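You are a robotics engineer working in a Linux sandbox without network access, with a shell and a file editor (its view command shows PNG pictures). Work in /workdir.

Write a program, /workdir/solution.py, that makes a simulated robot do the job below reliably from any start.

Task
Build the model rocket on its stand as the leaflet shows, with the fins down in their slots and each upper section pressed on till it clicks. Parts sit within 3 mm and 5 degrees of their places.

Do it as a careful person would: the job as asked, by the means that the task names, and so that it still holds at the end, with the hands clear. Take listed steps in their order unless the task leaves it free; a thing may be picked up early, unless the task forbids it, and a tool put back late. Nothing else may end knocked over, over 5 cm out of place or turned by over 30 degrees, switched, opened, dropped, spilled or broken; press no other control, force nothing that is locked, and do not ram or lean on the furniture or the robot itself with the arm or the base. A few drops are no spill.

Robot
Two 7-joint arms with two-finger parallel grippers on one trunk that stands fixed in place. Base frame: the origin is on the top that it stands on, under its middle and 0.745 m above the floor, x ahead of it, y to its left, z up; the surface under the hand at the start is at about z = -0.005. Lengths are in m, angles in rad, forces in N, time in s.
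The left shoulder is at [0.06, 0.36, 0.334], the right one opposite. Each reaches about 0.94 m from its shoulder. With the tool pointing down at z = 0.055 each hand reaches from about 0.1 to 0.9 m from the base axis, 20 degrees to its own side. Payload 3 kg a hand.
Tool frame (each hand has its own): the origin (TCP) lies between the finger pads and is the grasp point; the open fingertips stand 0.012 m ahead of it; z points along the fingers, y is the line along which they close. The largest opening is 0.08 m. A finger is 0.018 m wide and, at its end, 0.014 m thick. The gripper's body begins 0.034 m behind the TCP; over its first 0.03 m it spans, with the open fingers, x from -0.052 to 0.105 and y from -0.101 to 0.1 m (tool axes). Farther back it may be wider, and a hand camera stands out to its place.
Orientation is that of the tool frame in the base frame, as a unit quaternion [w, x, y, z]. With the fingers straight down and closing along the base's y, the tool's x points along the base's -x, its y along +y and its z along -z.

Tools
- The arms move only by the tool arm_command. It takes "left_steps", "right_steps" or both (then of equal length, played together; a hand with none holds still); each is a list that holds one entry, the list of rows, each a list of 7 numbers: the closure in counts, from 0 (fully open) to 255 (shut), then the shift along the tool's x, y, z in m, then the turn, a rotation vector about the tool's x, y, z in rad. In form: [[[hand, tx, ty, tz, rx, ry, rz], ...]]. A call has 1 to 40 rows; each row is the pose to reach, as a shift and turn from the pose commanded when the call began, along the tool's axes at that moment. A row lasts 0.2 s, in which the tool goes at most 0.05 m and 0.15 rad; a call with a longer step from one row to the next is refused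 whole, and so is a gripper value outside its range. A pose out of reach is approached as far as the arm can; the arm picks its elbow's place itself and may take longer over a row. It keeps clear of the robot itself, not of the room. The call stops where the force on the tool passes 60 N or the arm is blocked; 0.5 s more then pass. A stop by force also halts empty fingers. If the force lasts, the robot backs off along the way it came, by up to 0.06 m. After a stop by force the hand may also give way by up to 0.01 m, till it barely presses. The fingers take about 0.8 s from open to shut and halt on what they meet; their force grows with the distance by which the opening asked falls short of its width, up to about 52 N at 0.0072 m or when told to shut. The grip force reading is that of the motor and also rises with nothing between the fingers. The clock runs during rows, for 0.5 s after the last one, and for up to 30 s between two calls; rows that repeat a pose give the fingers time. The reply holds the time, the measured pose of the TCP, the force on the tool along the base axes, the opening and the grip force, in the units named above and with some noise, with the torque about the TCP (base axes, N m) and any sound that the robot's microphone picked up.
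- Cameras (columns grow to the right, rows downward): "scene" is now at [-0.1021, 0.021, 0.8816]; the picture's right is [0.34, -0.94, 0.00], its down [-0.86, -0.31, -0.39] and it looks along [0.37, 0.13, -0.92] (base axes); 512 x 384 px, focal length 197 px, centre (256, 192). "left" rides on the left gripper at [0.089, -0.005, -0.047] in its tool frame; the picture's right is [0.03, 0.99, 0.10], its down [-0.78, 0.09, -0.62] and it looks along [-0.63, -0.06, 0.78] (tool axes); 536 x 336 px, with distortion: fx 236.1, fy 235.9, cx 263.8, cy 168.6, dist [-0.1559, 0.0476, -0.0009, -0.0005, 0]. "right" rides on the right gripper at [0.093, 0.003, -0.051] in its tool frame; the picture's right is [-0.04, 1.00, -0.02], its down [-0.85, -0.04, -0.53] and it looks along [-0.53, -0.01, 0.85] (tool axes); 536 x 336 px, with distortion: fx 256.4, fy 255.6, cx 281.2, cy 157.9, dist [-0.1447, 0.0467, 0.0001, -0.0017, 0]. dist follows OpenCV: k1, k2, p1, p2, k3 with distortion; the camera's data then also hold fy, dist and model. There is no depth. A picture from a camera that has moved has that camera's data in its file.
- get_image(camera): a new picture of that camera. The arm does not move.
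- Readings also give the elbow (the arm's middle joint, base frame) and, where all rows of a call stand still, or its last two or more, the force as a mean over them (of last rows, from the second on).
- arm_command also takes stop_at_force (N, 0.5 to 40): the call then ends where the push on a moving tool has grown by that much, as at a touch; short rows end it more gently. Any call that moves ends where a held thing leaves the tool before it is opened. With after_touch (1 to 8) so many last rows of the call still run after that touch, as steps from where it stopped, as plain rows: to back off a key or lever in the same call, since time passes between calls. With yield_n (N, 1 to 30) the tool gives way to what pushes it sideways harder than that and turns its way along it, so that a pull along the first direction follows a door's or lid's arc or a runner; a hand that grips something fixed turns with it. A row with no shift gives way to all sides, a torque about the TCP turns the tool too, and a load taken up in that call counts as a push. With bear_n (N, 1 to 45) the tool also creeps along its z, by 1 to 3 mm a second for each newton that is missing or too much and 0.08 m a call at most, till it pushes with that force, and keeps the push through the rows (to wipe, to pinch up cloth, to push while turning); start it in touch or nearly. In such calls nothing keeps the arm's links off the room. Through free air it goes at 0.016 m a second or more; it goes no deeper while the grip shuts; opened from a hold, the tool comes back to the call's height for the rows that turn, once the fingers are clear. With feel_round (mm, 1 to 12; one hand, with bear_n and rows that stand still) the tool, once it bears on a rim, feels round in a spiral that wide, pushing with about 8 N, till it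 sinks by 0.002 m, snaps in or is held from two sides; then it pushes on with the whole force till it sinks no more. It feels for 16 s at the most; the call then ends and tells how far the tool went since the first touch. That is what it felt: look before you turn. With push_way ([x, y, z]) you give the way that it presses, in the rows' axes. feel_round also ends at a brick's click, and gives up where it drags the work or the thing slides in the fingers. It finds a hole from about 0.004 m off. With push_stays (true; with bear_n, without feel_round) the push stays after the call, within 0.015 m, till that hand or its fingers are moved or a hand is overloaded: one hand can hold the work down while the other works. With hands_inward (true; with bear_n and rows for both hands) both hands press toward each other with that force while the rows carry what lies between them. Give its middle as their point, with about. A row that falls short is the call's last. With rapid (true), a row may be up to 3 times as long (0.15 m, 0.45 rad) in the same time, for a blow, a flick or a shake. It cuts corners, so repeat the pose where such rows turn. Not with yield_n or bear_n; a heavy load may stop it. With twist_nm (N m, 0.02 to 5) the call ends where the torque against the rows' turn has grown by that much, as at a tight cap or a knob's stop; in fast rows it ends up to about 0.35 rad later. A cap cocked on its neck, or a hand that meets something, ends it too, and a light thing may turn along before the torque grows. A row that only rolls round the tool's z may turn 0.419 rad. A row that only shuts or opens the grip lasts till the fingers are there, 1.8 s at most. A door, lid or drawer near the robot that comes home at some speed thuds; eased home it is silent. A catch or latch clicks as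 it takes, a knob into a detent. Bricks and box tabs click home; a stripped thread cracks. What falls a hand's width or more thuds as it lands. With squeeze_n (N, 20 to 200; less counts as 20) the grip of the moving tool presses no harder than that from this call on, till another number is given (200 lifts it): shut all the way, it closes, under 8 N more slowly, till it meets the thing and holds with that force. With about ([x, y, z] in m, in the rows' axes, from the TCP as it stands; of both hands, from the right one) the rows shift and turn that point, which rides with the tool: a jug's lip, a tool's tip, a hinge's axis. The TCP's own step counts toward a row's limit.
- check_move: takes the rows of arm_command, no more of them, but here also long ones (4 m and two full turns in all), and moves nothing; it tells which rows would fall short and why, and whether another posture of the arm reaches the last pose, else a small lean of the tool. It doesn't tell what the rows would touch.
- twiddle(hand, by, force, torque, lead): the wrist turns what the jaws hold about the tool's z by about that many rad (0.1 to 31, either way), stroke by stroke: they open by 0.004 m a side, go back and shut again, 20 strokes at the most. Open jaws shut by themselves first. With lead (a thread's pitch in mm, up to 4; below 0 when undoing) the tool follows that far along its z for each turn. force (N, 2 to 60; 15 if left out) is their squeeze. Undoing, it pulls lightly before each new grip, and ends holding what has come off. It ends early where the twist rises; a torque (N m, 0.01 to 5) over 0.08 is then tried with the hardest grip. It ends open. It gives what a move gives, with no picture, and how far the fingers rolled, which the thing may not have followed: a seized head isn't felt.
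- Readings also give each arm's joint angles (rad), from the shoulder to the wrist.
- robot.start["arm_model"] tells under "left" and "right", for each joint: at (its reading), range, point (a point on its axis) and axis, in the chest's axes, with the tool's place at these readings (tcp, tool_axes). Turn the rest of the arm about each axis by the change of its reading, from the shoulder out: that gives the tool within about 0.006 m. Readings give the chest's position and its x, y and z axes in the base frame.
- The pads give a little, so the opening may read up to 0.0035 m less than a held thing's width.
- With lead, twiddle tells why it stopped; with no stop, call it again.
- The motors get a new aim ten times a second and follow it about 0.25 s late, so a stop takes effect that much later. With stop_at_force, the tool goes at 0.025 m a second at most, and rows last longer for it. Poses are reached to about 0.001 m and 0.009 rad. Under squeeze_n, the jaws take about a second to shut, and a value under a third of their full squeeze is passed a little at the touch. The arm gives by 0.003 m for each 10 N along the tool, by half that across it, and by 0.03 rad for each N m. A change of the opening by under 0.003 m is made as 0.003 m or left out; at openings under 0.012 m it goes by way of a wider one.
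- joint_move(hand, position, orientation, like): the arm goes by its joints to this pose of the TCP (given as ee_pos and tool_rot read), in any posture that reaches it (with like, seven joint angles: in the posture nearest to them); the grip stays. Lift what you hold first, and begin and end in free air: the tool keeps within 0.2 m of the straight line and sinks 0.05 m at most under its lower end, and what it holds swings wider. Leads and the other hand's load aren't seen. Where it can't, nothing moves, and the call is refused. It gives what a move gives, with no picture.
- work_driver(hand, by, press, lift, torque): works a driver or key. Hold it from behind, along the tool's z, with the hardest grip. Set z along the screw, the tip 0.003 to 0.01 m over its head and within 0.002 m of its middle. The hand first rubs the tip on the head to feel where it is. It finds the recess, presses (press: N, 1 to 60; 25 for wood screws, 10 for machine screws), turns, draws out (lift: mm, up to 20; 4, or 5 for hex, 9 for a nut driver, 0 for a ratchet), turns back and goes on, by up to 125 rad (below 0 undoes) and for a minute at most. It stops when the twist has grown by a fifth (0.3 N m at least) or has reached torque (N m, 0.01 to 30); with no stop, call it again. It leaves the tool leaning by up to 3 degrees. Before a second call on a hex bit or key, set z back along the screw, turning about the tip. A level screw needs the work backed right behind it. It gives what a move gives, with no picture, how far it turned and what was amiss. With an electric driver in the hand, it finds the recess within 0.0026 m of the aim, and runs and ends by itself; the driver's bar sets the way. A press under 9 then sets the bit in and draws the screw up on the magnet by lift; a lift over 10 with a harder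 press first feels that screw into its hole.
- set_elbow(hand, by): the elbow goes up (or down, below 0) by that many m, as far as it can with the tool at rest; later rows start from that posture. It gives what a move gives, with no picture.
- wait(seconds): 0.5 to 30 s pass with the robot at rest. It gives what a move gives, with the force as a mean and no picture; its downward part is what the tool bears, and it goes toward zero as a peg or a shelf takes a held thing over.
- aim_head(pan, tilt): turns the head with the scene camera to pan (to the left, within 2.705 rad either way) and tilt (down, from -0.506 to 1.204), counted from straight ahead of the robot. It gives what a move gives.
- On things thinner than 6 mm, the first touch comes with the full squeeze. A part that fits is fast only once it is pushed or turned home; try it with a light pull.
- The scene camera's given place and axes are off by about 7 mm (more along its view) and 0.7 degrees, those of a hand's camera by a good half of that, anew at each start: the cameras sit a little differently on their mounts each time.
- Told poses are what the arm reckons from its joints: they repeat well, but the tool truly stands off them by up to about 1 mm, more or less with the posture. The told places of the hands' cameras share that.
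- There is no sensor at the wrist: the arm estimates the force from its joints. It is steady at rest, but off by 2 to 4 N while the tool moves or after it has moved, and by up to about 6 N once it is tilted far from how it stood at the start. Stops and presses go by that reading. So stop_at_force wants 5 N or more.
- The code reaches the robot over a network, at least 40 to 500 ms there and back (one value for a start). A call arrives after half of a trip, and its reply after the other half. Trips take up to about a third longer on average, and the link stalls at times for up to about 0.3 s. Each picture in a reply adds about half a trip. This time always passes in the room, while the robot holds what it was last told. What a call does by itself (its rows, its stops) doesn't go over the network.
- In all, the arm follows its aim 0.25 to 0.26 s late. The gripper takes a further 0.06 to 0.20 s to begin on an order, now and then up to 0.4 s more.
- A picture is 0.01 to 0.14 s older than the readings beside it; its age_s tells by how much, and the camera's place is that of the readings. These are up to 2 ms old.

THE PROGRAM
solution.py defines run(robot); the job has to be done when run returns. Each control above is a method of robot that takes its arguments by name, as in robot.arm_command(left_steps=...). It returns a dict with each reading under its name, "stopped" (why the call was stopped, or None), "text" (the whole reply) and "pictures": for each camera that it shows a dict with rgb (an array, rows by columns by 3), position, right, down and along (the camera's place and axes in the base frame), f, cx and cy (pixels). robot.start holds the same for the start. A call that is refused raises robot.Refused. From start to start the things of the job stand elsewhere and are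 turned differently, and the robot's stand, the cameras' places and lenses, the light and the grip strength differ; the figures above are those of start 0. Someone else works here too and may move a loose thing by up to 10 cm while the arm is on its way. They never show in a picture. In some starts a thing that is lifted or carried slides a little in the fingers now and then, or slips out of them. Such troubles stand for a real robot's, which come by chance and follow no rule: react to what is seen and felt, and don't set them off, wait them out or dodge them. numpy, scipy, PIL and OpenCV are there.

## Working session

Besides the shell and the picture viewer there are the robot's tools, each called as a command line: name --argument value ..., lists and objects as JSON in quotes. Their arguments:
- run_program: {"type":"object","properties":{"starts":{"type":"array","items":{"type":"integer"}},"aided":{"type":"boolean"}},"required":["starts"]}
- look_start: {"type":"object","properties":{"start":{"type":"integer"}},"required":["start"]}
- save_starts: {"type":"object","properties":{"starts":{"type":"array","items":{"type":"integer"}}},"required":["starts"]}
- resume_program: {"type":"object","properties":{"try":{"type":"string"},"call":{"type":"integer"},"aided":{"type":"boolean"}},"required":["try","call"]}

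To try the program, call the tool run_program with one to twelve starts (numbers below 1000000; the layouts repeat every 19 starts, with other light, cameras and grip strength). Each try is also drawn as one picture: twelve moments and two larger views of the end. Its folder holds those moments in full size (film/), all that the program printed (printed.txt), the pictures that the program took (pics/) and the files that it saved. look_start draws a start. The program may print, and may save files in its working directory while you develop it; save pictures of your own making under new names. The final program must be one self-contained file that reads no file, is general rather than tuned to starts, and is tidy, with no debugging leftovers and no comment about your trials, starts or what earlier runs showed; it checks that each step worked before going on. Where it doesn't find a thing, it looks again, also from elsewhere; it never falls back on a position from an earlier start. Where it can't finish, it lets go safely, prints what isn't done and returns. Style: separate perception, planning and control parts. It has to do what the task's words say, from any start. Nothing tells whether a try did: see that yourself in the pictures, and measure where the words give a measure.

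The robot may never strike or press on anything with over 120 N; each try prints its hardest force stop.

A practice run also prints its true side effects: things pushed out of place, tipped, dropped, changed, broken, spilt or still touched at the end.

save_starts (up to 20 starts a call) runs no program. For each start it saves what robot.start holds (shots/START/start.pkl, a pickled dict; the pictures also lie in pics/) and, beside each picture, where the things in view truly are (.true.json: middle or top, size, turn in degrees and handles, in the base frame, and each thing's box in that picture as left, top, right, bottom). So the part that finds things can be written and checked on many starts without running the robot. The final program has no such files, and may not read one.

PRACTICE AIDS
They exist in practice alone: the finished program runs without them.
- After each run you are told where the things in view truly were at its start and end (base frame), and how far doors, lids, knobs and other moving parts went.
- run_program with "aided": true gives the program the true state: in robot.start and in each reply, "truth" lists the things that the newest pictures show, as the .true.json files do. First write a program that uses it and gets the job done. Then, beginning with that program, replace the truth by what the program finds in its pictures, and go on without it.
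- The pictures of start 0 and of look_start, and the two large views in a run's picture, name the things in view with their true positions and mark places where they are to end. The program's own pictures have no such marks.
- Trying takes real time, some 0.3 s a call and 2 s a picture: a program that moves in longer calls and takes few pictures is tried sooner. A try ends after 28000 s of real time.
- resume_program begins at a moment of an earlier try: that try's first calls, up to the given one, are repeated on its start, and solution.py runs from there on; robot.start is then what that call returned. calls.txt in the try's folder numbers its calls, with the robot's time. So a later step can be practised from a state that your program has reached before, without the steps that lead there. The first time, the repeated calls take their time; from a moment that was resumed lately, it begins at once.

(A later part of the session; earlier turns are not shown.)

```bash
cd /workdir && cat src/23_calib.py src/24_fit.py src/25_find.py src/26_scene.py
```

```text
# ======================================================================================
# PERCEPTION: how a hand camera truly sits on its gripper
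# ======================================================================================

def matched_rays(views):
    """For each pair of views, the rays to the features that both of them show."""
    finder, features = cv2.SIFT_create(1500, contrastThreshold=0.02), []
    for view in views:
        spots, marks = finder.detectAndCompute(cv2.cvtColor(view.rgb, cv2.COLOR_RGB2GRAY), None)
        if len(spots) > 10:
            features.append((view, view.local_rays([np.subtract(s.pt, 0.25) for s in spots]), marks))
    pairs = []
    for (a, rays_a, marks_a), (b, rays_b, marks_b) in itertools.combinations(features, 2):
        good = [(m.queryIdx, m.trainIdx) for m, n in cv2.BFMatcher().knnMatch(marks_a, marks_b, 2)
                if m.distance < 0.75 * n.distance]
        if good and norm(a.eye - b.eye) > 0.05:
            i, j = np.transpose(good)
            pairs.append((a, b, rays_a[i], rays_b[j]))
    return pairs


def ray_gaps(pair, mount):
    """By how many pixels each two matched rays miss each other."""
    a, b, rays_a, rays_b = pair
    A, B = a.tool @ mount, b.tool @ mount
    u, v, base = rays_a @ A[:3, :3].T, rays_b @ B[:3, :3].T, unit(B[:3, 3] - A[:3, 3])
    across_u, across_v = np.cross(base, u), np.cross(base, v)
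    return a.focal[0] * np.sum(across_u * v, 1) / np.hypot(norm(across_u), norm(across_v))


def calibrate_mount(views):
    """The camera's pose in the tool frame, from its own finger pads and from features of the room."""
    spread = np.array([0.003] * 3 + [0.006] * 3)
    told = inv(views[0].tool) @ views[0].told
    blend = View(dict(views[0].picture, rgb=np.mean([view.rgb for view in views], 0)))
    pads = Thing(Kind("pads", pad_lines(views[0].opening)), np.eye(4))
    pairs = matched_rays(views)

    def mount(x):
        return told @ from_step(x * spread)

    def misses(x):
        return np.concatenate([trace.misses(inv(mount(x)))] + [ray_gaps(p, mount(x)) for p in pairs])

    blend.place(told)
    offsets = lattice([0.009] * 3, 0.00075)
    merit = Trace(blend, pads).support(offsets) - (norm(offsets) / 0.03) ** 2
    x = np.r_[-offsets[merit.argmax()] @ told[:3, :3], 0, 0, 0] / spread
    for width in (3, 2, 1.5, 1, 1, 0.7):
        blend.place(mount(x))
        trace = Trace(blend, pads).match(max(width, 2))
        weights = np.concatenate([trace.weights] + [np.full(len(p[2]), 0.5) for p in pairs])
        x = robust_solve(misses, weights, x, width, 0.5)[0]
    return mount(x)


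# ======================================================================================
# PERCEPTION: fitting a thing to pictures
# ======================================================================================

def traces(thing, views, others=(), most=1000):
    """The thing's traces in those views that show enough of it past the other things."""
    found = [Trace(view, thing, others, most) for view in views]
    return [trace for trace in found if len(trace.points) >= 15]


def edge_support(found, offsets=np.zeros((1, 3))):
    """How well the traces lie on edges, from 0 to 1, for each shift of the thing."""
    if not found:
        return np.zeros(len(offsets))
    return np.average([trace.support(offsets) for trace in found], 0, [len(t.points) for t in found])


def slide(guesses, views, offsets, others=()):
    """The guess, shifted by one of the offsets, whose edges the views bear out best."""
    best, best_merit = guesses[0], -np.inf
    for guess in guesses:
        merit = edge_support(traces(guess, views, others, 200), offsets)
        merit = merit - 0.03 * norm(offsets) / max(norm(offsets).max(), MM)
        if merit.max() > best_merit:
            best, best_merit = guess.at(shift(offsets[merit.argmax()]) @ guess.pose), merit.max()
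    return best


def fit(thing, views, spread, others=(), about=None, expected=None, reaches=(4, 3, 2, 2)):
    """Draws the thing onto the edges near it.

    spread tells how far it may be off the expected pose: three shifts and three turns in the
    frame about (by default, the base's axes at its middle), and its size."""
    about = shift(thing.middle) if about is None else about
    expected = thing.pose if expected is None else expected
    spread = np.maximum(spread, 1e-6)
    view_spread = 0.25 * MM * min(1.0, np.ptp([view.eye for view in views], axis=0).max() / 0.2 + 0.1)

    def moved(x):
        step = x[:7] * spread
        return Thing(thing.kind, about @ from_step(step) @ inv(about) @ expected, thing.size + step[6])

    def misses(x):
        T, slips = moved(x).scaled, x[7:].reshape(-1, 3) * view_spread
        return np.concatenate([t.misses(t.view.to_camera @ shift(slips[views.index(t.view)]) @ T)
                               for t in found])

    x = np.zeros(7 + 3 * len(views))
    x[:6] = to_step(inv(about) @ thing.pose @ inv(expected) @ about) / spread[:6]
    for reach in reaches:
        found = [trace.match(reach) for trace in traces(moved(x), views, others)]
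        if found:
            weights = np.concatenate([t.weights * min(1, 0.15 / t.local[:, 2].mean()) for t in found])
            x = robust_solve(misses, weights, x, 0.4 * reach)[0]
    return moved(x)


# ======================================================================================
# PERCEPTION: finding things on the table
# ======================================================================================

WORK_AREA = np.array([[-0.08, -0.9], [0.75, 0.9]])


def inside(area, points):
    return ((points[..., :2] > area[0]) & (points[..., :2] < area[1])).all(-1)


def colour_votes(colour, points, views, others):
    """For each point, in how many views it has that colour and in how many it shows."""
    votes, looks = np.zeros((2, len(points)))
    for view in views:
        shown = view.shows(points, others)
        votes += pick(view.colours[colour], view.project(points)) * shown
        looks += shown
    return votes, looks


def colour_share(thing, views, others):
    """The share of the thing's spots that have its colour."""
    kind, sums = thing.kind, np.zeros(2)
    if kind.colour is None:
        return 1.0
    for view in views:
        facing = turn("z", bearing(thing.local(view.eye)) * isinstance(kind.shape, Turned))
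        sums += np.sum(colour_votes(kind.colour, apply(thing.scaled @ facing, kind.spots), [view], others), 1)
    return sums[0] / max(sums[1], 1)


def clarity(thing, views, others=()):
    """How clearly the thing's edges show at its pose: about 1 or more where it truly is."""
    return edge_support(traces(thing, views, others))[0] / thing.kind.clarity


def likeness(thing, views, others=()):
    return clarity(thing, views, others) * min(1, 0.3 + 1.2 * colour_share(thing, views, others))


def nearest_views(point, views, others, count=3):
    showing = (view for view in sorted(views, key=lambda view: norm(view.eye - point))
               if view.frames(point, 12) and view.shows(point[None], others)[0])
    return list(itertools.islice(showing, count))


def thin_out(points, merit, distance):
    """The best points that keep that distance from each other, best first."""
    kept = []
    for i in np.argsort(-merit):
        if not kept or norm(points[kept] - points[i]).min() > distance:
            kept.append(i)
    return points[kept]


def colour_patches(kind, level, views, others, area):
    """Points on a level where the views agree on a lone patch of the kind's colour and girth."""
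    points, halo = [np.zeros((0, 3))], Turned.ring(0.05, 0, np.arange(16) * np.pi / 8)[0]
    for view in views:
        mask = view.colours[kind.colour]
        radius = cv2.distanceTransform(mask.astype(np.uint8), cv2.DIST_L2, 5)
        rows, columns = np.nonzero((radius > 0) & (radius == cv2.dilate(radius, np.ones((9, 9)))))
        if len(rows):
            peaks = view.on_level(np.c_[columns, rows], level)
            girth = radius[rows, columns] * norm(peaks - view.eye) / view.focal[0] / MM
            peaks = peaks[(girth > kind.girth[0]) & (girth < kind.girth[1]) & inside(area, peaks)]
            lone = pick(np.maximum(mask, view.colours["any"]), view.project(peaks[:, None] + halo)).mean(1) < 0.5
            points.append(peaks[lone & view.shows(peaks, others)])
    points = np.vstack(points)
    votes, looks = colour_votes(kind.colour, points, views, others)
    agreed = votes > 0.4 * looks
    return thin_out(points[agreed], (votes / (looks + 1))[agreed], 0.022)


def ring_centres(kind, size, floor, views, others, area):
    """Points of the table where the edges of an upright round thing seem to show."""
    tile = 0.09
    offsets, points, merits = lattice([tile / 2, tile / 2, 0], 0.005), [], []
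    for centre in lattice([*np.ptp(area, axis=0) / 2, 0], tile) + [*area.mean(0), floor]:
        near = nearest_views(centre, views, others, 2)
        merit = edge_support(traces(Thing(kind, shift(centre), size), near, others, 100), offsets)
        points.append(centre + offsets[merit.argmax()])
        merits.append(merit.max() * len(near) / (len(near) + 1))
    return thin_out(np.array(points), np.array(merits), 0.03)


def at_rest(kind, rest, size):
    return Thing(kind, pose(rest[:3, :3], rest[:3, 3] * size), size)


def examine(model, anchor, place, views, others, doubt):
    """Likely poses of a resting thing whose anchor point lies near the place, with their likeness."""
    is_round = isinstance(model.kind.shape, Turned) and model.pose[2, 2] > 0.9
    span = 2 * np.pi if not is_round else THIRD if model.kind is CAN else 0.1
    guesses = [model.at(shift(place) @ T @ shift(-anchor) @ model.pose)
               for T in turn("z", np.arange(0, span, 0.21))]
    near = nearest_views(place, views, others, 5)
    for first in range(0, len(guesses), 10):
        thing = slide(guesses[first:first + 10], near[:2], lattice([0.012, 0.012, 0], 0.003), others)
        if clarity(thing, near[:2], others) > 0.3:
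            sized = [Thing(thing.kind, thing.pose, thing.size + change) for change in {-doubt[1], 0, doubt[1]}]
            thing = slide(sized, near[:3], lattice([0.012, 0.012, 0], 0.0015), others)
            thing = fit(thing, near, [0.004, 0.004, doubt[0], 0, 0, 0.15, doubt[1]], others)
            yield likeness(thing, near, others), thing


def find(kind, size, floor, views, others, area=WORK_AREA, doubt=(0.001, 0.0)):
    """The thing of that kind that rests on the table within the area, or None.

    doubt tells how far the table's height and the thing's size may be off."""
    best, best_merit = None, 0.72
    for rest in kind.rests:
        model = at_rest(kind, rest, size)
        if kind.colour is None:
            anchor, places = np.zeros(3), ring_centres(kind, size, floor, views, others, area)
        else:
            spot = kind.spots[0] * ([rest[2, 0], 0, 1] if isinstance(kind.shape, Turned) else 1)
            anchor = apply(model.scaled, spot)
            places = colour_patches(kind, floor + anchor[2], views, others, area)
        for place in places[:8]:
            for merit, thing in examine(model, anchor, place, views, others, doubt):
                DEBUG.append((kind.name, thing, merit))
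                if merit > best_merit:
                    best, best_merit = thing, merit
        if best_merit > 0.85:
            break
    return best


def slot_in_holder(holder, slot, size, flipped=False):
    """The pose of a fin that stands in the middle of that slot (-1, 0 or 1) of the holder."""
    across = turn("z", -np.pi / 2 if flipped else np.pi / 2)
    return holder.place(50 * slot, 0, 8) @ across @ shift(-26.5 * MM * size, 0, 0)


def fins_in_holder(holder, size, views, others):
    """The fins that stand in the holder's slots."""
    fins = []
    for slot in (-1, 0, 1):
        guesses = [Thing(FIN, slot_in_holder(holder, slot, size, flipped), size) for flipped in (False, True)]
        near, screens = nearest_views(guesses[0].middle, views, others, 5), others + [holder] + fins
        if near:
            offsets = lattice([0.002, 0.014, 0], 0.001) @ holder.pose[:3, :3].T
            fin = fit(slide(guesses, near, offsets, screens), near, [.002, .002, .001, 0, 0, .02, 0], screens)
            DEBUG.append(("fin", fin, likeness(fin, near, screens)))
            if likeness(fin, near, screens) > 0.65:
                fins.append(fin)
    return fins


def table_lines(floor, views):
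    """Long straight edges at the table's level that two views agree on, as (pose along x, length)."""
    finder, found = cv2.createLineSegmentDetector(cv2.LSD_REFINE_NONE), []
    step, origin = 0.003, np.array([0.1, -1.1, floor])
    grid = origin + step * np.stack(np.meshgrid(np.arange(320), np.arange(730), [0]), -1)[:, :, 0]
    for number, view in enumerate(views):
        plan = pick(view.tones[..., 0].copy(), view.project(grid))
        lines = finder.detect(plan.astype(np.uint8))[0]
        for ends in [] if lines is None else lines.reshape(-1, 2, 2):
            a, b = origin + step * np.c_[ends, [0, 0]]
            if norm(b - a) > 0.14 and view.frames((a + b) / 2):
                found.append((number, a, b))
    kept = []
    for number, a, b in sorted(found, key=lambda line: -norm(line[2] - line[1])):
        T = frame(UP, b - a, (a + b) / 2)
        mates = {n for n, *ends in found if (abs(apply(inv(T), ends)) < [0.4, 0.012, 1]).all()}
        if len(mates) > 1 and not any((abs(apply(inv(K), [a, b])) < [length / 2 + 0.1, 0.008, 1]).all()
                                      for K, length in kept):
            kept.append((T, norm(b - a)))
    return kept


def find_leaflets(floor, views, others):
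    """The leaflets on their easels; the front or back edge of each lies on a line of the table."""
    found = []
    for line, length in table_lines(floor, views):
        offsets = lattice([abs(length / 2 - 0.21) + 0.1, 0, 0], 0.006) @ line[:3, :3].T
        for yaw, edge in itertools.product((0, np.pi), (0.096, -0.096)):
            guesses = [Thing(LEAFLET, line @ turn("z", yaw) @ shift(0, edge * size, 0), size)
                       for size in np.arange(0.91, 1.1, 0.03)]
            if colour_share(guesses[3], views, others) > 0.2:
                near = nearest_views(guesses[3].middle, views, (), 5) or views
                leaflet = fit(slide(guesses, near, offsets), near, [.01, .01, .002, 0, 0, .03, .03],
                              reaches=(8, 5, 3))
                found.append((likeness(leaflet, near), leaflet))
    kept = []
    for merit, leaflet in sorted(found, key=lambda pair: -pair[0]):
        if all(norm(leaflet.middle - known.middle) > 0.25 for known in kept):
            DEBUG.append(("leaflet", leaflet, merit))
            if merit > 0.63 and leaflet.middle[0] > 0.2:
                kept.append(leaflet)
    return kept


def find_clutter(floor, views, others):
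    """Low boxes round all else that lies on the table and is coloured or black."""
    step, boxes = 0.006, []
    x, y = (np.arange(low, high, step) for low, high in WORK_AREA.T)
    grid = np.stack(np.meshgrid(x, y, [floor + 0.008]), -1).reshape(-1, 3)
    marks = sum(pick(np.maximum(view.colours["any"], view.colours["black"]), view.project(grid))
                * view.frames(grid) for view in views)
    taken = marks > 0.7 * np.maximum(sum(view.frames(grid) for view in views), 2)
    taken[taken] = colour_votes("any", grid[taken], views, others)[1] > 1
    for thing in others:
        taken &= norm((grid - thing.middle)[:, :2]) > min(thing.reach, 0.14) + 0.005
    mask = taken.reshape(len(y), len(x)).astype(np.uint8)
    for outline in cv2.findContours(mask, cv2.RETR_LIST, cv2.CHAIN_APPROX_SIMPLE)[0]:
        middle, sides, angle = cv2.minAreaRect(outline)
        if 1 < max(sides) < 0.16 / step:
            a, b = (np.array(sides) + 1) * step / 2
            kind = Kind("clutter", Blocks([box((-a, a), (-b, b), (0, 0.03))], 1.0, []))
            boxes.append(Thing(kind, shift(*(WORK_AREA[0] + np.array(middle) * step), floor)
                               @ turn("z", np.radians(angle))))
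    return boxes


DEBUG = []

# ======================================================================================
# PERCEPTION: what is known of the table
# ======================================================================================

FINS = ("first fin", "second fin", "third fin")


class Scene:
    """The table's height, the kit's size, and each thing where it was last seen."""

    def __init__(self, shoulders):
        self.floor, self.size = -0.005, 1.0
        self.robot, self.leaflets, self.clutter = trunk(shoulders), [], []
        self.things = {}
        self.built = [STAND.name]

    def others(self, *names):
        return self.robot + self.leaflets + [t for name, t in self.things.items() if name not in names]

    def survey(self, views):
        """Adds what the views show of the things that are not known yet."""
        self.leaflets = self.leaflets or find_leaflets(self.floor, views, self.robot)
        for kind in (HOLDER, STAND, TUBE, CONE, BAY, CAN):
            if kind.name not in self.things:
                doubt = (0.001, 0.0) if STAND.name in self.things and kind is not HOLDER else (0.004, 0.04)
                thing = find(kind, self.size, self.floor, views, self.others(), doubt=doubt)
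                if thing:
                    self.things[kind.name] = thing
                if thing and kind is STAND:
                    self.floor, self.size = thing.pose[2, 3], thing.size
            if kind is STAND and HOLDER.name in self.things:
                self.count_fins(views)
        self.clutter = find_clutter(self.floor, views, self.others())

    def count_fins(self, views):
        loose = [name for name in FINS if name not in self.built]
        others = self.others(HOLDER.name, *loose)
        for name in loose:
            self.things.pop(name, None)
        self.things.update(zip(loose, fins_in_holder(self.things[HOLDER.name], self.size, views, others)))
```

```bash
cd /workdir && cat src/40_kin.py src/42_space.py src/60_arm.py
```

```text
# ======================================================================================
# PLANNING: arm kinematics
# ======================================================================================

class Kinematics:
    """One seven-joint arm. Angles q are Denavit-Hartenberg angles, not the readings."""

    UPPER, FORE, ELBOW, WRIST, TOOL = 0.316, 0.384, 0.0825, 0.088, 0.207

    def __init__(self, start, side):
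        model = start["arm_model"][side]
        self.mirror = mirror = -1 if side == "left" else 1
        self.sign = np.array([mirror, 1, mirror, -1, mirror, -1, mirror])
        self.zero = np.array([0, 0, 0, 0, 0, np.pi, mirror * np.pi / 4])
        ends = self.from_reading(np.array(model["range"]).T)
        self.low, self.high = ends.min(0), ends.max(0)
        self.shoulder = np.add(start["chest position"], model["point"][0])
        half = np.pi / 2
        table = [(0, 0, 0), (0, 0, -half), (0, self.UPPER, half), (self.ELBOW, 0, half),
                 (-self.ELBOW, self.FORE, -half), (0, 0, half), (self.WRIST, 0, half)]
        self.links = [turn("x", twist) @ shift(a, 0, d) for a, d, twist in table]
        self.links[0] = shift(self.shoulder)
        self.flange = shift(0, 0, self.TOOL) @ turn("z", np.pi - self.zero[6])

    def from_reading(self, reading):
        return np.asarray(reading) * self.sign + self.zero

    def to_reading(self, q):
        return (q - self.zero) * self.sign

    def frames(self, q):
        """Poses of the seven links and of the tool: shape (..., 8, 4, 4)."""
        turns = turn("z", q)
        T, out = np.eye(4), []
        for i, link in enumerate(self.links):
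            T = T @ link @ turns[..., i, :, :]
            out.append(T)
        return np.stack(out + [T @ self.flange], -3)

    def tool(self, q):
        return self.frames(q)[..., 7, :, :]

    def slack(self, q):
        """How far the joint nearest to its end still is from it."""
        return np.minimum(q - self.low, self.high - q).min(-1)

    def jacobian(self, frames):
        axes = frames[..., :7, :3, 2]
        levers = frames[..., 7:, :3, 3] - frames[..., :7, :3, 3]
        return np.swapaxes(np.concatenate([np.cross(axes, levers), axes], -1), -1, -2)

    def postures(self, tools, count=40, slack=0.05):
        """Postures that reach the stacked tool poses, and the pose's index for each."""
        last = np.linspace(self.low[6] + slack, self.high[6] - slack, count + 2)[1:-1]
        T6 = (tools @ inv(self.flange))[:, None] @ inv(self.links[6] @ turn("z", last))
        index = np.repeat(np.arange(len(tools)), count)
        q7 = np.tile(last, len(tools))
        T6 = T6.reshape(-1, 4, 4)
        v = np.einsum("nji,nj->ni", T6[:, :3, :3], self.shoulder - T6[:, :3, 3])
        upper, fore = np.hypot(self.UPPER, self.ELBOW), np.hypot(self.FORE, self.ELBOW)
        cosine = (upper ** 2 + fore ** 2 - norm(v) ** 2) / (2 * upper * fore)
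        q4 = (np.arccos(np.clip(cosine, -1, 1)) + np.arctan2(self.FORE, self.ELBOW)
              + np.arctan2(self.UPPER, self.ELBOW) - 2 * np.pi)
        wx = self.ELBOW - self.ELBOW * np.cos(q4) - self.UPPER * np.sin(q4)
        wz = -self.FORE + self.ELBOW * np.sin(q4) - self.UPPER * np.cos(q4)
        sine = wz / np.maximum(norm(v[:, :2]), 1e-9)
        ok = (abs(cosine) < 1) & (abs(sine) < 1) & (q4 > self.low[3] + slack)
        T6, v, q4, q7, wx, sine, index = (a[ok] for a in (T6, v, q4, q7, wx, sine, index))
        found = []
        for total in (np.arcsin(sine), np.pi - np.arcsin(sine)):
            q6 = (total - np.arctan2(v[:, 1], v[:, 0])) % (2 * np.pi)
            ux = v[:, 0] * np.cos(q6) - v[:, 1] * np.sin(q6)
            q5 = wrap(np.arctan2(0, wx) - np.arctan2(-v[:, 2], ux))
            R = T6 @ inv(self.links[3] @ turn("z", q4) @ self.links[4] @ turn("z", q5)
                         @ self.links[5] @ turn("z", q6))
            for s in (1, -1):
                q1 = np.arctan2(s * R[:, 1, 2], s * R[:, 0, 2])
                q2 = s * np.arccos(np.clip(R[:, 2, 2], -1, 1))
                q3 = np.arctan2(s * R[:, 2, 1], -s * R[:, 2, 0])
                found.append(np.stack([q1, q2, q3, q4, q5, q6, q7], 1))
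        q, index = np.concatenate(found), np.tile(index, 4)
        ok = self.slack(q) > slack
        return q[ok], index[ok]

    def follow(self, q, tools, rounds=2):
        """Postures that reach nearby tool poses with the least joint motion."""
        for _ in range(rounds):
            frames = self.frames(q)
            T, J = frames[..., 7, :, :], self.jacobian(frames)
            spin = np.cross(T[..., :3, :3], tools[..., :3, :3], axis=-2).sum(-1) / 2
            error = np.concatenate([tools[..., :3, 3] - T[..., :3, 3], spin], -1)
            Jt = np.swapaxes(J, -1, -2)
            q = q + (Jt @ np.linalg.solve(J @ Jt + 1e-5 * np.eye(6), error[..., None]))[..., 0]
        return q


# ======================================================================================
# PLANNING: free space and ways through it
# ======================================================================================

def beads(first, last, radius, count):
    """Balls (x, y, z, radius) in a row."""
    return np.c_[np.linspace(first, last, count), np.full(count, radius)]


LINK_BALLS = [np.vstack(rows) for rows in (
    (beads((0, -.075, 0), (0, -.03, 0), .058, 2), beads((0, -.03, -.06), (0, 0, -.17), .058, 3)),
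    (beads((0, 0, .03), (0, 0, .075), .058, 2), beads((0, -.06, .03), (0, -.17, 0), .058, 3)),
    (beads((0, 0, -.1), (.02, .02, -.05), .057, 2), beads((.083, .02, 0), (.083, .06, 0), .054, 2)),
    (beads((0, 0, .02), (0, 0, .06), .054, 2), beads((-.06, .05, .02), (-.083, .1, 0), .057, 2)),
    (beads((0, 0, -.22), (0, .04, -.17), .055, 2), beads((0, .07, -.13), (0, .09, -.06), .035, 3),
     beads((0, .05, 0), (0, .08, 0), .05, 2)),
    ((0, 0, 0, .052), beads((.088, .035, 0), (.088, -.01, 0), .05, 2)),
    ((0, 0, .075, .047), (.03, .03, .082, .03), (.052, .052, .085, .026)))]
LINK_OF_BALL = np.concatenate([np.full(len(b), i) for i, b in enumerate(LINK_BALLS)])
HAND_BALLS = np.vstack(
    [beads((x, -.093, -.044), (x, .093, -.044), .011, 16) for x in (-.009, .009)]
    + [beads((0, -.082, z), (0, .082, z), .025, 7) for z in (-.06, -.082)]
    + [beads((-.045, y, -.057), (-.045, y, -.074), .013, 2) for y in (-.007, .007)]
    + [beads((.035, 0, -.092), (.07, 0, -.077), .012, 3), (.097, 0, -.063, .025)])


def link_balls(kin):
    """The links of that arm, each in its own frame: the left arm mirrors the right."""
    flips = ([1, kin.mirror, 1, 1], [1, 1, kin.mirror, 1])
    return [balls * flips[i % 2] for i, balls in enumerate(LINK_BALLS)]


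def hand_balls(opening):
    """The gripper with its camera and fingers, in the tool frame."""
    finger = np.vstack(
        [beads((x, .007, .0055), (x, .007, -.002), .0068, 2) for x in (-.003, .003)]
        + [beads((x, .002, .0105), (x, .012, .0105), .002, 2) for x in (-.0075, .0075)]
        + [beads((0, .013, -.011), (0, .018, -.028), .0105, 3)])
    finger[:, 1] += opening / 2
    return np.vstack([HAND_BALLS, finger, finger * [1, -1, 1, 1]])


def carry(T, balls):
    """Middles of the balls for each of the stacked poses."""
    return balls[:, :3] @ np.swapaxes(T[..., :3, :3], -1, -2) + T[..., None, :3, 3]


class Solid:
    """A prism with rounded upright edges: a box, a cylinder or something between."""

    def __init__(self, T, half, radius=0.0, margin=0.0):
        self.to_local, self.middle = inv(T), T[:3, 3]
        self.half, self.radius, self.margin = np.array(half, float), radius, margin
        self.extent = abs(T[:3, :3]) @ (self.half + [radius, radius, 0]) + margin

    def distance(self, points):
        p = abs(apply(self.to_local, points)) - self.half
        side = norm(np.maximum(p[:, :2], 0)) + np.minimum(p[:, :2].max(1), 0) - self.radius
        outside = np.hypot(np.maximum(side, 0), np.maximum(p[:, 2], 0))
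        return outside + np.minimum(np.maximum(side, p[:, 2]), 0) - self.margin


def trunk_solids(shoulders):
    """The camera mast and the feet of the arms, with the room that the robot keeps from them."""
    solids = [Solid(shift(0, 0, .025), (0, 0, .025), .052, .002),
              Solid(shift(-.04, 0, .075), (.105, .027, .025)),
              Solid(frame((-.16, 0, .75), (1, 0, 0), (-.085, 0, .475)), (.005, 0, .42), .02),
              Solid(shift(-.13, 0, .92), (.06, .08, .06), 0, .02)]
    for x, y, _ in shoulders:
        solids += [Solid(shift(x - .045, y, .02), (.06, .035, .02), .05, .026),
                   Solid(shift(x - .02, y, .07), (.02, 0, .075), .06, .031),
                   Solid(shift(x - .03, y, -.004), (.13, .097, .005))]
    return solids


class Space:
    """Clearances of one arm, with a given opening and load, from all that stands still."""

    RANGE = 0.04        # larger clearances are all the same
    LINK_ROOM = 0.015   # the links need that much more than the hand: the elbow may stray

    def __init__(self, kin, solids, other_arm, floor, opening, load=None):
        self.kin, self.solids, self.other_arm, self.floor = kin, solids, other_arm, floor
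        self.hand = hand_balls(opening)
        if load is not None:
            self.hand = np.vstack([self.hand, load])
        self.links = link_balls(kin)
        self.link_radii = np.concatenate(self.links)[:, 3]

    def ball_clearance(self, middles, radii):
        points = middles.reshape(-1, 3)
        gap = points[:, 2] - self.floor
        if len(points):
            reach = radii.max() + self.RANGE
            x, y, z = np.ascontiguousarray(points.T)
            low, high = points.min(0), points.max(0)

            def within(a, b):
                if (a > high).any() or (b < low).any():
                    return []
                return np.flatnonzero((z < b[2]) & (z > a[2]) & (x > a[0]) & (x < b[0])
                                      & (y > a[1]) & (y < b[1]))

            for solid in self.solids:
                near = within(solid.middle - solid.extent - reach, solid.middle + solid.extent + reach)
                if len(near):
                    gap[near] = np.minimum(gap[near], solid.distance(points[near]))
            for balls in self.other_arm:
                near = within((balls[:, :3] - balls[:, 3:]).min(0) - reach,
                              (balls[:, :3] + balls[:, 3:]).max(0) + reach)
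                if len(near):
                    apart = cdist(points[near], balls[:, :3]) - balls[:, 3]
                    gap[near] = np.minimum(gap[near], apart.min(1))
        return (gap.reshape(middles.shape[:-1]) - radii).min(-1, initial=self.RANGE)

    def hand_clearance(self, tools):
        return self.ball_clearance(carry(tools, self.hand), self.hand[:, 3])

    def link_clearance(self, q, frames=None):
        frames = self.kin.frames(q) if frames is None else frames
        middles = np.concatenate([carry(frames[:, i], b) for i, b in enumerate(self.links)], 1)
        free, upper = LINK_OF_BALL >= 2, LINK_OF_BALL < 2
        wrist = np.arange(len(free)) >= np.flatnonzero(LINK_OF_BALL == 4)[3]
        gap = self.ball_clearance(middles[:, free], self.link_radii[free] + self.LINK_ROOM)
        big = self.hand[self.hand[:, 3] > 0.012]
        outer = np.concatenate([middles[:, wrist], carry(frames[:, 7], big), frames[:, 7:, :3, 3]], 1)
        radii = np.r_[self.link_radii[wrist], big[:, 3], 0.05]
        apart = norm(outer[:, :, None] - middles[:, None, upper])
        own = (apart - radii[:, None] - self.link_radii[upper]).min((1, 2), initial=1)
        return np.minimum(gap, own - 0.032)

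    def clearance(self, q):
        frames = self.kin.frames(q)
        return np.minimum(self.link_clearance(q, frames), self.hand_clearance(frames[:, 7]))


def arm_obstacle(kin, q):
    """The resting arm as groups of balls, with the room that the robot keeps around it."""
    frames = kin.frames(q)
    fingers = beads((0, -.045, -.01), (0, .045, -.01), .025, 3)
    groups = link_balls(kin) + [np.vstack([HAND_BALLS[HAND_BALLS[:, 3] > 0.012], fingers])]
    placed = [np.c_[carry(T, balls), balls[:, 3] + 0.02] for T, balls in zip(frames, groups)]
    return [np.vstack(placed[:2]), np.vstack(placed[2:5]), np.vstack(placed[5:])]


class Router:
    """Finds a way in joint space: straight if possible, else by two random trees."""

    ROOM = 0.025

    def __init__(self, space, start, goal):
        self.space, self.ends = space, np.array([start, goal])
        self.end_room = space.clearance(self.ends) - 0.003
        self.random = np.random.default_rng(0)

    def free_part(self, a, b):
        """The share of the straight move from a to b that is free."""
        count = int(norm(b - a) / 0.05) + 1
        q = np.linspace(a, b, count + 1)[1:]
        need = (self.end_room + 0.04 * norm(q[:, None] - self.ends)).min(1)
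        blocked = np.flatnonzero(self.space.clearance(q) < np.minimum(need, self.ROOM))
        return blocked[0] / count if len(blocked) else 1.0

    def grow(self, tree, target, limit):
        nodes, parents = tree
        nearest = int(norm(np.array(nodes) - target).argmin())
        share = min(1.0, limit / max(norm(target - nodes[nearest]), 1e-9))
        step = (target - nodes[nearest]) * share
        part = self.free_part(nodes[nearest], nodes[nearest] + step)
        if part > 0:
            nodes.append(nodes[nearest] + step * (1 if part == 1 else 0.8 * part))
            parents.append(nearest)
        return part

    def find(self, tries=400):
        if self.free_part(*self.ends) == 1:
            return list(self.ends)
        kin = self.space.kin
        trees = [([q], [-1]) for q in self.ends]
        for attempt in range(tries):
            middle = self.ends[0] + (self.ends[1] - self.ends[0]) * self.random.random()
            target = middle + self.random.normal(size=7) * min(1.2, 0.3 + attempt / 100)
            target = np.clip(target, kin.low + 0.15, kin.high - 0.15)
            first, second = trees[attempt % 2], trees[1 - attempt % 2]
            if self.grow(first, target, 1.2) > 0 and self.grow(second, first[0][-1], 99) == 1:
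                halves = []
                for nodes, parents in trees:
                    chain = [len(nodes) - 1]
                    while parents[chain[-1]] >= 0:
                        chain.append(parents[chain[-1]])
                    halves.append([nodes[i] for i in chain])
                return self.shorten(halves[0][::-1] + halves[1][1:])
        return None

    def shorten(self, way):
        for _ in range(3):
            i = 1
            while i < len(way) - 1:
                before, after = way[i - 1], way[i + 1]
                if self.free_part(before, after) == 1:
                    del way[i]
                    continue
                drawn_in = 0.7 * way[i] + 0.15 * (before + after)
                if self.free_part(before, drawn_in) == 1 and self.free_part(drawn_in, after) == 1:
                    way[i] = drawn_in
                i += 1
        return way


def hops(kin, a, b):
    """Splits a joint move so that the robot has no reason to take another way than the straight."""
    track = kin.tool(np.linspace(a, b, 21))[:, :3, 3]
    stray = cdist(track, np.linspace(track[0], track[-1], 21)).min(1).max()
    sag = min(track[0, 2], track[-1, 2]) - track[:, 2].min()
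    if stray < 0.13 and sag < 0.025:
        return [b]
    return hops(kin, a, (a + b) / 2) + hops(kin, (a + b) / 2, b)


# ======================================================================================
# CONTROL: one arm
# ======================================================================================

class Trouble(Exception):
    """A step did not work."""


class Arm:
    """Moves one arm and its gripper and takes pictures with its camera."""

    FULL_OPENING = 0.08

    def __init__(self, robot, side, readings):
        self.robot, self.side, self.readings = robot, side, readings
        self.kin = Kinematics(robot.start, side)
        self.mount = inv(self.tool) @ told_pose(robot.start["pictures"][side])
        self.opening = self.FULL_OPENING

    def reading(self, name):
        return np.array(self.readings[f"{self.side}_{name}"])

    @property
    def tool(self):
        return pose(Rotation.from_quat(np.roll(self.reading("tool_rot"), -1)).as_matrix(),
                    self.reading("ee_pos"))

    @property
    def q(self):
        return self.kin.from_reading(self.reading("joint angles"))

    @property
    def width(self):
        return float(self.reading("width"))

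    @property
    def force(self):
        return self.reading("ft_force")

    def note(self, reply):
        self.readings.update(reply)
        return reply

    def play(self, poses, **options):
        """Runs through the tool poses, one row each."""
        closure = round(255 * (1 - self.opening / self.FULL_OPENING))
        rows = [[closure] + to_step(inv(self.tool) @ T).tolist() for T in poses]
        return self.note(self.robot.arm_command(**{f"{self.side}_steps": [rows]}, **options))

    def move(self, *goals, step=0.02, **options):
        """Goes on straight ways through the goals."""
        poses = [self.tool]
        for goal in goals:
            poses += between(poses[-1], goal, step, 0.12)
        return self.play(poses[1:], **options)

    def grip(self, opening, **options):
        self.opening = opening
        return self.play([self.tool] * 2, **options)

    def hop(self, q):
        T = self.kin.tool(q)
        return self.note(self.robot.joint_move(
            hand=self.side, position=T[:3, 3].tolist(), like=self.kin.to_reading(q).tolist(),
            orientation=np.roll(Rotation.from_matrix(T[:3, :3]).as_quat(), 1).tolist()))

    def rest(self, seconds=0.5):
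        return self.note(self.robot.wait(seconds=seconds))

    def look(self):
        self.rest()
        picture = self.robot.get_image(camera=self.side)["pictures"][self.side]
        view = View(picture, self.side, self.tool, round(self.width, 4))
        view.place(view.tool @ self.mount)
        return view
```

```bash
cd /workdir && cat dev/load.py dev/x0.py dev/ex.py dev/e1.py dev/t8.py dev/collect.py; cat runs/010_start0/printed.txt | head -50
```

```text
import sys,glob,pickle,time,os
for f in sorted(glob.glob('/workdir/src/*.py')): exec(compile(open(f).read(),f,'exec'))
exec(open('/workdir/dev/x0.py').read())
SETS=sorted(glob.glob('/workdir/runs/00[79]_*/data.pkl'))
def tile(view,pts,centre,w,out=400,gamma=0.8,cols=None):
    c=np.round(centre); im=cv2.getRectSubPix(view.rgb,(w|1,w|1),(float(c[0]),float(c[1]))); k=out/(w|1)
    im=cv2.resize(im,(out,out),interpolation=cv2.INTER_CUBIC); im=(255*(im/255)**gamma).astype(np.uint8)
    for i,p in enumerate(pts):
        v=(p-c+(w|1)/2)*k
        if 0<=v[0]<out-1 and 0<=v[1]<out-1: im[int(v[1]-.5):int(v[1]-.5)+2,int(v[0]-.5):int(v[0]-.5)+2]=(0,255,0) if cols is None else cols[i]
    return im
def sheet(tiles,n,name='/workdir/v/a.png'):
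    tiles=list(tiles)
    while len(tiles)%n: tiles.append(tiles[0]*0)
    cv2.imwrite(name,np.vstack([np.hstack(tiles[i:i+n]) for i in range(0,len(tiles),n)])[:,:,::-1])
def dataset(f,tags=None,own=False):
    st=int(f.split('start')[1].split('/')[0]); d=pickle.load(open(f,'rb')); cal=pickle.load(open('/workdir/dev/cal.pkl','rb'))[st]; V=[]
    for e in d:
        if e['side']=='scene': v=View(e['pic'])
        else: v=View(e['pic'],e['side'],rp(e['read'],e['side']),0.08); v.place(v.told@from_step(cal['cam'][e['side']]))
        v.tag=e['tag']; v.truth=e['truth']
        if tags is None or e['tag'] in tags: V.append(v)
    K=dict(stand=STAND,can=CAN,fin=FIN,tube=TUBE,bay=BAY,cone=CONE,holder=HOLDER)
    return st,V,[Thing(K[k],T@np.diag([1/norm(T[:3,0])]*3+[1]),norm(T[:3,0])) for k,T in cal['objs']],cal
import pickle,time
np.set_printoptions(precision=3,suppress=True,linewidth=200)
def rp(r,s):
    q=r[s+'_tool_rot']; return pose(Rotation.from_quat(q[1:]+q[:1]).as_matrix(),r[s+'_ee_pos'])
def jm(robot,K,s,q):
    T=K.tool(q); qq=Rotation.from_matrix(T[:3,:3]).as_quat()
    try:
        return robot.joint_move(hand=s,position=T[:3,3].tolist(),orientation=np.roll(qq,1).tolist(),like=K.to_reading(q).tolist())
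    except robot.Refused as e:
        print('refused',e); return None
def extra(r): return [l for l in r['text'].split('\n') if not l.startswith(('left_','right_','chest','head','time','left joints','right joints'))]
# experiment harness (aided)
KIND={'rocket stand':STAND,'fin can':CAN,'rocket fin':FIN,'body tube':TUBE,'payload bay':BAY,'nose cone':CONE,'fin holder':HOLDER}
def truth_thing(t,s):
    k=KIND[t['name']]; T=shift(t['centre'])@turn('z',np.radians(t['yaw']))@turn('y',np.radians(t['tilt']) if t['tilt']>45 else 0)
    if k is CAN: T=T@turn('z',np.radians(-30))
    if k is HOLDER: s=t['size'][0]/0.14
    th=Thing(k,T,s); return th.at(shift(t['centre']-th.middle)@T)
class X:
    def __init__(X,robot):
        X.robot=robot; X.R=dict(robot.start); X.A={s:Arm(robot,s,X.R) for s in SIDES}; X.TR={}; X.log=[]
        X.tnote(robot.start); gi=robot.get_image
        X.R.update(robot.arm_command(**{s+'_steps':[[[0,0,0,(robot.start[s+'_ee_pos'][2]-0.47)*i/6,0,0,0] for i in range(1,7)]] for s in SIDES}))
        X.floor=X.TR['rocket stand'][0]['foot_top_z'][0]; X.s=X.TR['rocket stand'][0]['size'][0]/0.12
        X.T={}
    def tnote(X,r):
        for t in r['truth']:
            L=X.TR.setdefault(t['name'],[])
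            if t['name'] in('leaflet','rocket fin'): L[:]=[x for x in L if norm(np.subtract(x['centre'],t['centre']))>0.02]+[t]
            else: L[:]=[t]
    def truth(X,cam='scene',show=True):
        r=X.robot.get_image(camera=cam); X.tnote(r)
        if show: print('   truth',[(t['name'][-4:],t['centre'],t['yaw'],t['tilt']) for t in r['truth'] if t['name'] in KIND and norm(np.subtract(t['centre'],X.TR['rocket stand'][0]['centre'])[:2])<.07])
    def space(X,s,skip=(),opening=0.08):
        so=trunk_solids([X.A[k].kin.shoulder for k in SIDES])
        for L in X.TR.values():
            for t in L:
                if t['name'] in KIND and X.T: continue
                so.append(Solid(shift(t['centre'])@turn('z',np.radians(t['yaw'])),np.array(t['size'])/2*[1,.6,1],0,0.005))
        for n,t in X.T.items():
            if n not in skip:
                c=t.kind.shape.corners*t.size; so.append(Solid(t.pose@shift((c.min(0)+c.max(0))/2),np.ptp(c,axis=0)/2*([1,1,1] if t.kind is not STAND else [.3,.3,1])))
        o=X.A[other(s)]
        return Space(X.A[s].kin,so,arm_obstacle(o.kin,o.q),X.floor,opening,np.array([[0,0,.02,.05]]) if skip else None)
    def goq(X,s,Q,sp):
        a=X.A[s]
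        for q in Q:
            way=Router(sp,a.q,q).find()
            if way is None: continue
            for p,n in zip(way,way[1:]):
                for h in hops(a.kin,p,n): a.hop(h)
            return True
        raise Trouble('no way')
    def options(X,s,Ts,sp,ends=None):
        a=X.A[s]; Ts=np.array(Ts); Q,i=a.kin.postures(Ts,60,0.2); c=sp.clearance(Q); sl=a.kin.slack(Q)
        if ends is not None:
            Q2=a.kin.follow(Q,np.array(ends)[i],4); sl=np.minimum(sl,a.kin.slack(Q2)); c=np.minimum(c,sp.link_clearance(Q2))
        o=np.argsort(0.2*norm(Q-a.q)+10*np.maximum(0,0.5-sl)+100*(0.04-c)); return Q[o],i[o]
    def go(X,s,Ts,skip=(),ends=None):
        sp=X.space(s,skip); Q,i=X.options(s,Ts,sp,ends); X.goq(s,Q[:1],sp); return i[0]
    def park(X,s):
        m=1 if s=='left' else -1
        return X.goq(s,[np.array([m*1.5,-0.25,0,-1.9,0,1.65,-m*0.78])],X.space(s))
    def survey(X,s):
        a=X.A[s]; V=[a.look()]; m=1 if s=='left' else -1
        for pos,tgt,yaw in (((0.36,0.6,0.55),(0.36,0.55),0),((0.42,0.35,0.58),(0.47,0.3),0.6),((0.5,0.12,0.58),(0.48,0.1),0),((0.3,0.04,0.48),(0.22,0.08),-1.57)):
            pos=np.multiply(pos,[1,m,1]); X.go(s,[frame(np.array([tgt[0],tgt[1]*m,0])-pos,heading(m*yaw+np.pi/2),pos)@inv(a.mount)]); V.append(a.look())
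        X.truth(s,False)
        a.mount=calibrate_mount(V)
        for n,L in X.TR.items():
            if n in KIND:
                for j,t in enumerate(L): X.T[n.split()[1]+(str(j) if n=='rocket fin' else '')]=truth_thing(t,X.s)
    def say(X,tag,a,goal=None):
        r=X.R; print(tag,'t%.1f'%r['time_s'],'err' if goal is not None else '',np.r_[(a.tool[:3,3]-goal[:3,3]),to_step(a.tool@inv(goal))[3:]].__mul__(1000).round(2) if goal is not None else '','F',a.force,'w',a.width,a.reading('grasp_force'),r['stopped'],[l[:150] for l in extra(r)])
    def refit(X,n,V,spread,lat=(.004,.004,0),**k):
        t=X.T[n]; o=[u for m,u in X.T.items() if m!=n]
        f=fit(slide([t],V,lattice(lat,.0007),o),V,spread,o,expected=t.pose,**k); X.T[n]=f
        print('   fit',n,((f.pose[:3,3]-t.pose[:3,3])*1000).round(2),np.degrees(to_step(f.pose@inv(t.pose))[3:]).round(2),'size %.4f'%f.size,'support',edge_support(traces(f,V,o)).round(2))
        for tr in traces(f,V,o):
            p=tr.pixels; X.log.append(tile(tr.view,p,(p.min(0)+p.max(0))/2,int(np.ptp(p,axis=0).max()+60),400,.6))
        return f
    def save(X):
        for i in range(0,len(X.log),12): sheet(X.log[i:i+12],4,f'fit{i//12}.png')
def run(robot):
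    x=X(robot)
    try: job(x)
    finally: x.save(); print(' '*2500)
def job(x):
    s='left'; a=x.A[s]
    x.park('right'); x.survey(s)
    V=[]
    for yaw in (0,2,-2):
        x.go(s,[shift(x.T['stand'].middle+[0,0,.11])@turn('z',yaw+d)@turn('y',np.pi-0.3) for d in (-.3,0,.3)]); V.append(a.look())
    st=x.refit('stand',V,[.003,.003,.003,0,0,0,.02])
    for n,t in x.T.items():
        if n!='holder': t.size=st.size
    def pick(n,Gs,opening,spread):
        t=x.T[n]; a.grip(opening)
        i=x.go(s,[t.pose@G@shift(0,0.02,-.07) for G in Gs],ends=[t.pose@G for G in Gs]); G=Gs[i]; x.say('jm',a,t.pose@G@shift(0,0.02,-.07))
        V=[a.look()]; g=t.pose@G@shift(0,-0.02,-.055); a.move(g); x.say('mv',a,g); V.append(a.look()); x.say('rest',a,g)
        t=x.refit(n,V,spread); g=t.pose@G
        a.move(g@shift(0,0,-.04),g); x.say('at',a,g); a.move(g); x.say('again',a,g)
        a.grip(0); x.say('shut',a,g); G=inv(t.pose)@a.tool
        a.move(shift(0,0,.06)@a.tool); x.say('lift',a)
        x.T[n]=t.at(a.tool@inv(G)); t=x.refit(n,[a.look()],[.001,.0005,.001,.005,.02,.005,0],about=a.tool)
        return inv(t.pose)@a.tool
    def place(n,G,base,seats,depth,force):
        S=seats(x.T[base]); up=lambda h,T: shift(0,0,h)@T
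        i=x.go(s,[up(depth+.04,T@G) for T in S],[n],[T@G for T in S]); V=[]
        for y in (-.025,.025):
            a.move(up(depth+.025,S[i]@G@shift(0,y,0))); V.append(a.look())
        t=x.T.pop(n); b=x.refit(base,V,[.003,.003,.003,.005,.005,.05,0]); x.T[n]=t
        g=seats(b)[i]@G
        a.move(up(depth+.003,g)); x.say('above',a,g); a.move(up(depth+.003,g)); x.say('above',a,g)
        v=a.look(); x.T[n]=t.at(a.tool@inv(G)); x.refit(n,[v],[.001,.0005,.001,.005,.02,.005,0],about=a.tool)
        for h in (depth-.004,depth-.009,-.003):
            a.move(up(h,g),step=.002,stop_at_force=7); x.say('down',a,g)
            if x.R['stopped']: break
        a.rest(); x.say('rest',a,g); x.truth(s)
        for f in force:
            a.move(up(-.015,a.tool),step=.001,stop_at_force=f); x.say('press %g'%f,a,g); x.truth(s)
        a.grip(a.width+.02); x.say('open',a,g); a.move(a.tool@shift(0,0,-.05)); x.T[n]=t.at(seats(b)[i]); x.refit(n,[a.look()],[.001,.001,.003,.005,.005,.05,0]); x.truth(s)
    sz=st.size; Y=np.arange(12)*np.pi/6
    G=pick('can',[shift(0,0,.039*sz)@turn('z',p)@turn('y',np.pi) for p in Y[::2]],.07,[.003,.003,.002,0,0,.05,0])
    place('can',G,'stand',lambda b:[shift(b.place(0,0,31)[:3,3])@turn('z',p) for p in Y],.041*sz,[])
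    for j in range(3):
        G=pick('fin%d'%j,[shift(.024,0,.027)@turn('y',np.pi+0.15)],.03,[.003,.003,.002,.005,.005,.03,0])
        place('fin%d'%j,G,'can',lambda b:[b.pose@turn('z',j*THIRD)@shift(.01148*sz,0,.006*sz)],.053*sz,[])
    for n,base,h,al,seat,depth in (('tube','can',.052,-60,47,.012),('bay','tube',.013,-65,85,.012),('cone','bay',.014,-75,50,.010)):
        G=pick(n,[shift(0,0,h*sz)@turn('y',np.pi+np.radians(al))],.07,[.003,.003,.002,.01,.01,.03,0])
        place(n,G,base,lambda b:[shift(b.place(0,0,seat)[:3,3])@turn('z',p) for p in Y],depth*sz,[15,15,15])
exec(open('/workdir/dev/load.py').read())
for f in SETS[int(sys.argv[1])::2]:
    st,V,T,cal=dataset(f,('raised','survey'))
    def err(t): return min(norm(t.middle-u.middle)*1000+(20*angle_between(t.pose[:3,2],u.pose[:3,2]))+(20*angle_between(t.pose[:3,0],u.pose[:3,0]) if t.kind is FIN else 0) for u in T if u.kind is t.kind)
    t=time.time(); S=Scene([(.06,.36,0),(.06,-.36,0)]); S.survey(V)
    print(st,'%.0fs dz %.1f ds %.3f'%(time.time()-t,(S.floor-cal['z'])*1000,S.size-cal['s']),len(S.things),{n[-4:]:round(float(err(t)),1) for n,t in S.things.items()},len(S.clutter),[c.middle[:2].round(2).tolist() for c in S.clutter if min(norm(c.middle-t.middle) for t in T)<.12])
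def run(robot):
    K={s:Kinematics(robot.start,s) for s in SIDES}
    M={}
    for s in SIDES:
        p=robot.start['pictures'][s]; U,_,V=np.linalg.svd(np.stack([p['right'],p['down'],p['along']],1)); M[s]=inv(rp(robot.start,s))@pose(U@V,p['position'])
    S={}; data=[]; TR={}
    def note(r):
        for t in r['truth']:
            L=TR.setdefault(t['name'],[])
            if t['name'] in('leaflet','rocket fin'): L[:]=[x for x in L if norm(np.subtract(x['centre'],t['centre']))>0.02]+[t]
            else: L[:]=[t]
    note(robot.start)
    floor=TR['rocket stand'][0]['foot_top_z'][0]
    S['r']=robot.arm_command(**{s+'_steps':[[[0,0,0,(robot.start[s+'_ee_pos'][2]-0.47)*i/6,0,0,0] for i in range(1,7)]] for s in SIDES})
    def cur(s): return K[s].from_reading(S['r'][s+'_joint angles'])
    def space(s):
        so=trunk_solids([K[k].shoulder for k in SIDES])
        for L in TR.values():
            for t in L:
                h=np.array(t['size'])/2
                if t['tilt']>45: h=h[[2,1,0]]
                so.append(Solid(shift(t['centre'])@turn('z',np.radians(t['yaw'])),h,0,0.005))
        return Space(K[s],so,arm_obstacle(K[other(s)],cur(other(s))),floor,0.08)
    def goq(s,Q,sp):
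        for q in Q:
            w=time.time(); way=Router(sp,cur(s),q).find()
            if way is None: print('noway',time.time()-w); continue
            for a,b in zip(way,way[1:]):
                for h in hops(K[s],a,b):
                    q0=cur(s); t0=S['r']['time_s']
                    r=jm(robot,K[s],s,h)
                    if r is None: print('REF',s,q0.round(3).tolist(),h.round(3).tolist(),cur(other(s)).round(3).tolist()); break
                    S['r']=r
                    if abs(cur(s)-h).max()>0.15 or extra(r): print('DEV',s,h,cur(s),extra(r))
                if r is None: break
            if r: return True
        return False
    def options(s,Ts,sp,cost=0):
        Ts=np.array(Ts); cost=np.zeros(len(Ts))+cost; ok=sp.hand_clearance(Ts)>0.015; Ts=Ts[ok]; cost=cost[ok]
        if not len(Ts): return np.zeros((0,7))
        Q,i=K[s].postures(Ts,60,0.15); ok=sp.link_clearance(Q)>0.015; Q=Q[ok]
        return Q[np.argsort(norm(Q-cur(s))+cost[i[ok]]+2*np.maximum(0,0.55-K[s].frames(Q)[:,3,2,3])*5)]
    def snap(s,tag):
        if s!='scene': S['r']=robot.wait(seconds=0.5)
        r=robot.get_image(camera=s); note(r)
        data.append(dict(tag=tag,side=s,pic=r['pictures'][s],read={k:v for k,v in S['r'].items() if k not in('pictures','truth','text')},truth=r['truth']))
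    def park(s):
        m=1 if s=='left' else -1
        return goq(s,[np.array([m*1.5,-0.25,0,-1.9,0,1.65,-m*0.78])],space(s))
    for s in SIDES: snap(s,'raised')
    park('right')
    for s in SIDES:
        m=1 if s=='left' else -1
        for pos,tgt,yaw in (((0.5,0.12,0.58),(0.48,0.1),0),((0.3,0.04,0.48),(0.22,0.08),-1.57),((0.42,0.35,0.58),(0.47,0.3),0.6),((0.36,0.6,0.55),(0.36,0.55),0)):
            pos=np.multiply(pos,[1,m,1]); T=frame(np.array([tgt[0],tgt[1]*m,0])-pos,heading(m*yaw+np.pi/2),pos)@inv(M[s]); sp=space(s)
            if goq(s,options(s,[T],sp)[::3][:3],sp): snap(s,'survey')
            else: print('fail survey',s,pos)
        park(s)
    robot.aim_head(pan=0.0,tilt=1.15); snap('scene','scene')
    rng=np.random.default_rng(int(robot.start['left_ee_pos'][0]*1e4))
    for s in ('right','left'):
        for name in ('rocket stand','fin can','fin holder','body tube','payload bay','nose cone'):
            if name not in TR: continue
            c=np.array(TR[name][0]['centre'])
            best=min(SIDES,key=lambda k:abs(norm(c[:2]-K[k].shoulder[:2])-0.52))
            if best!=s: continue
            used=[]
            for n in range(3 if name[0] in 'rf' else 2):
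                c=np.array(TR[name][0]['centre'])
                Ts=[];cs=[];az=[]
                tilt=rng.uniform(-0.4,0.6); d=rng.uniform(0.13,0.17)+0.02*(name[0]=='r')
                for yaw in np.arange(12)*np.pi/6:
                    for dd in (0,0.03,0.06):
                        T=turn('z',yaw)@turn('y',np.pi-tilt); C=T@M[s]
                        T[:3,3]=c-C[:3,2]*(d+dd)-C[:3,3]
                        if all(abs(wrap(yaw-u))>1.0 for u in used): Ts.append(T); cs.append(dd*60)
                sp=space(s)
                if goq(s,options(s,Ts,sp,np.array(cs))[::5][:3],sp):
                    snap(s,name); used.append(bearing(K[s].tool(cur(s))[:3,1])-np.pi/2)
                else: print('fail',name)
        if s=='right': park(s)
    pickle.dump(data,open('data.pkl','wb'))
    print(' '*2500)
   fit stand [-0.1   0.86 -0.11] [-0.  0.  0.] size 0.9585 support [0.71]
                                                                                                                                                                                                                                                                                                                                                                                                                                                                                                                                                                                                                                                                                                                                                                                                                                                                                                                                                                                                                                                                                                                                                                                                                                                                                                                                                                                                                                                                                                                                                                      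                                                                                                                                                                                                                                                                                                                                                                                                                                                                                                                                                                                                                                                                                                                                                                                                                                                                                                                                                                                                                              
Traceback (most recent call last):
  File "solution.py", line 1121, in run
    try: job(x)
         ~~~^^^
  File "solution.py", line 1159, in job
    G=pick('can',[shift(0,0,.039*sz)@turn('z',p)@turn('y',np.pi) for p in Y[::2]],.07,[.003,.003,.002,0,0,.05,0])
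  File "solution.py", line 1134, in pick
    i=x.go(s,[t.pose@G@shift(0,0.02,-.07) for G in Gs],ends=[t.pose@G for G in Gs]); G=Gs[i]; x.say('jm',a,t.pose@G@shift(0,0.02,-.07))
  File "solution.py", line 1095, in go
    sp=X.space(s,skip); Q,i=X.options(s,Ts,sp,ends); X.goq(s,Q[:1],sp); return i[0]
                                                     ~~~~~^^^^^^^^^^^^
  File "solution.py", line 1088, in goq
    raise Trouble('no way')
<run_path>.Trouble: no way
```

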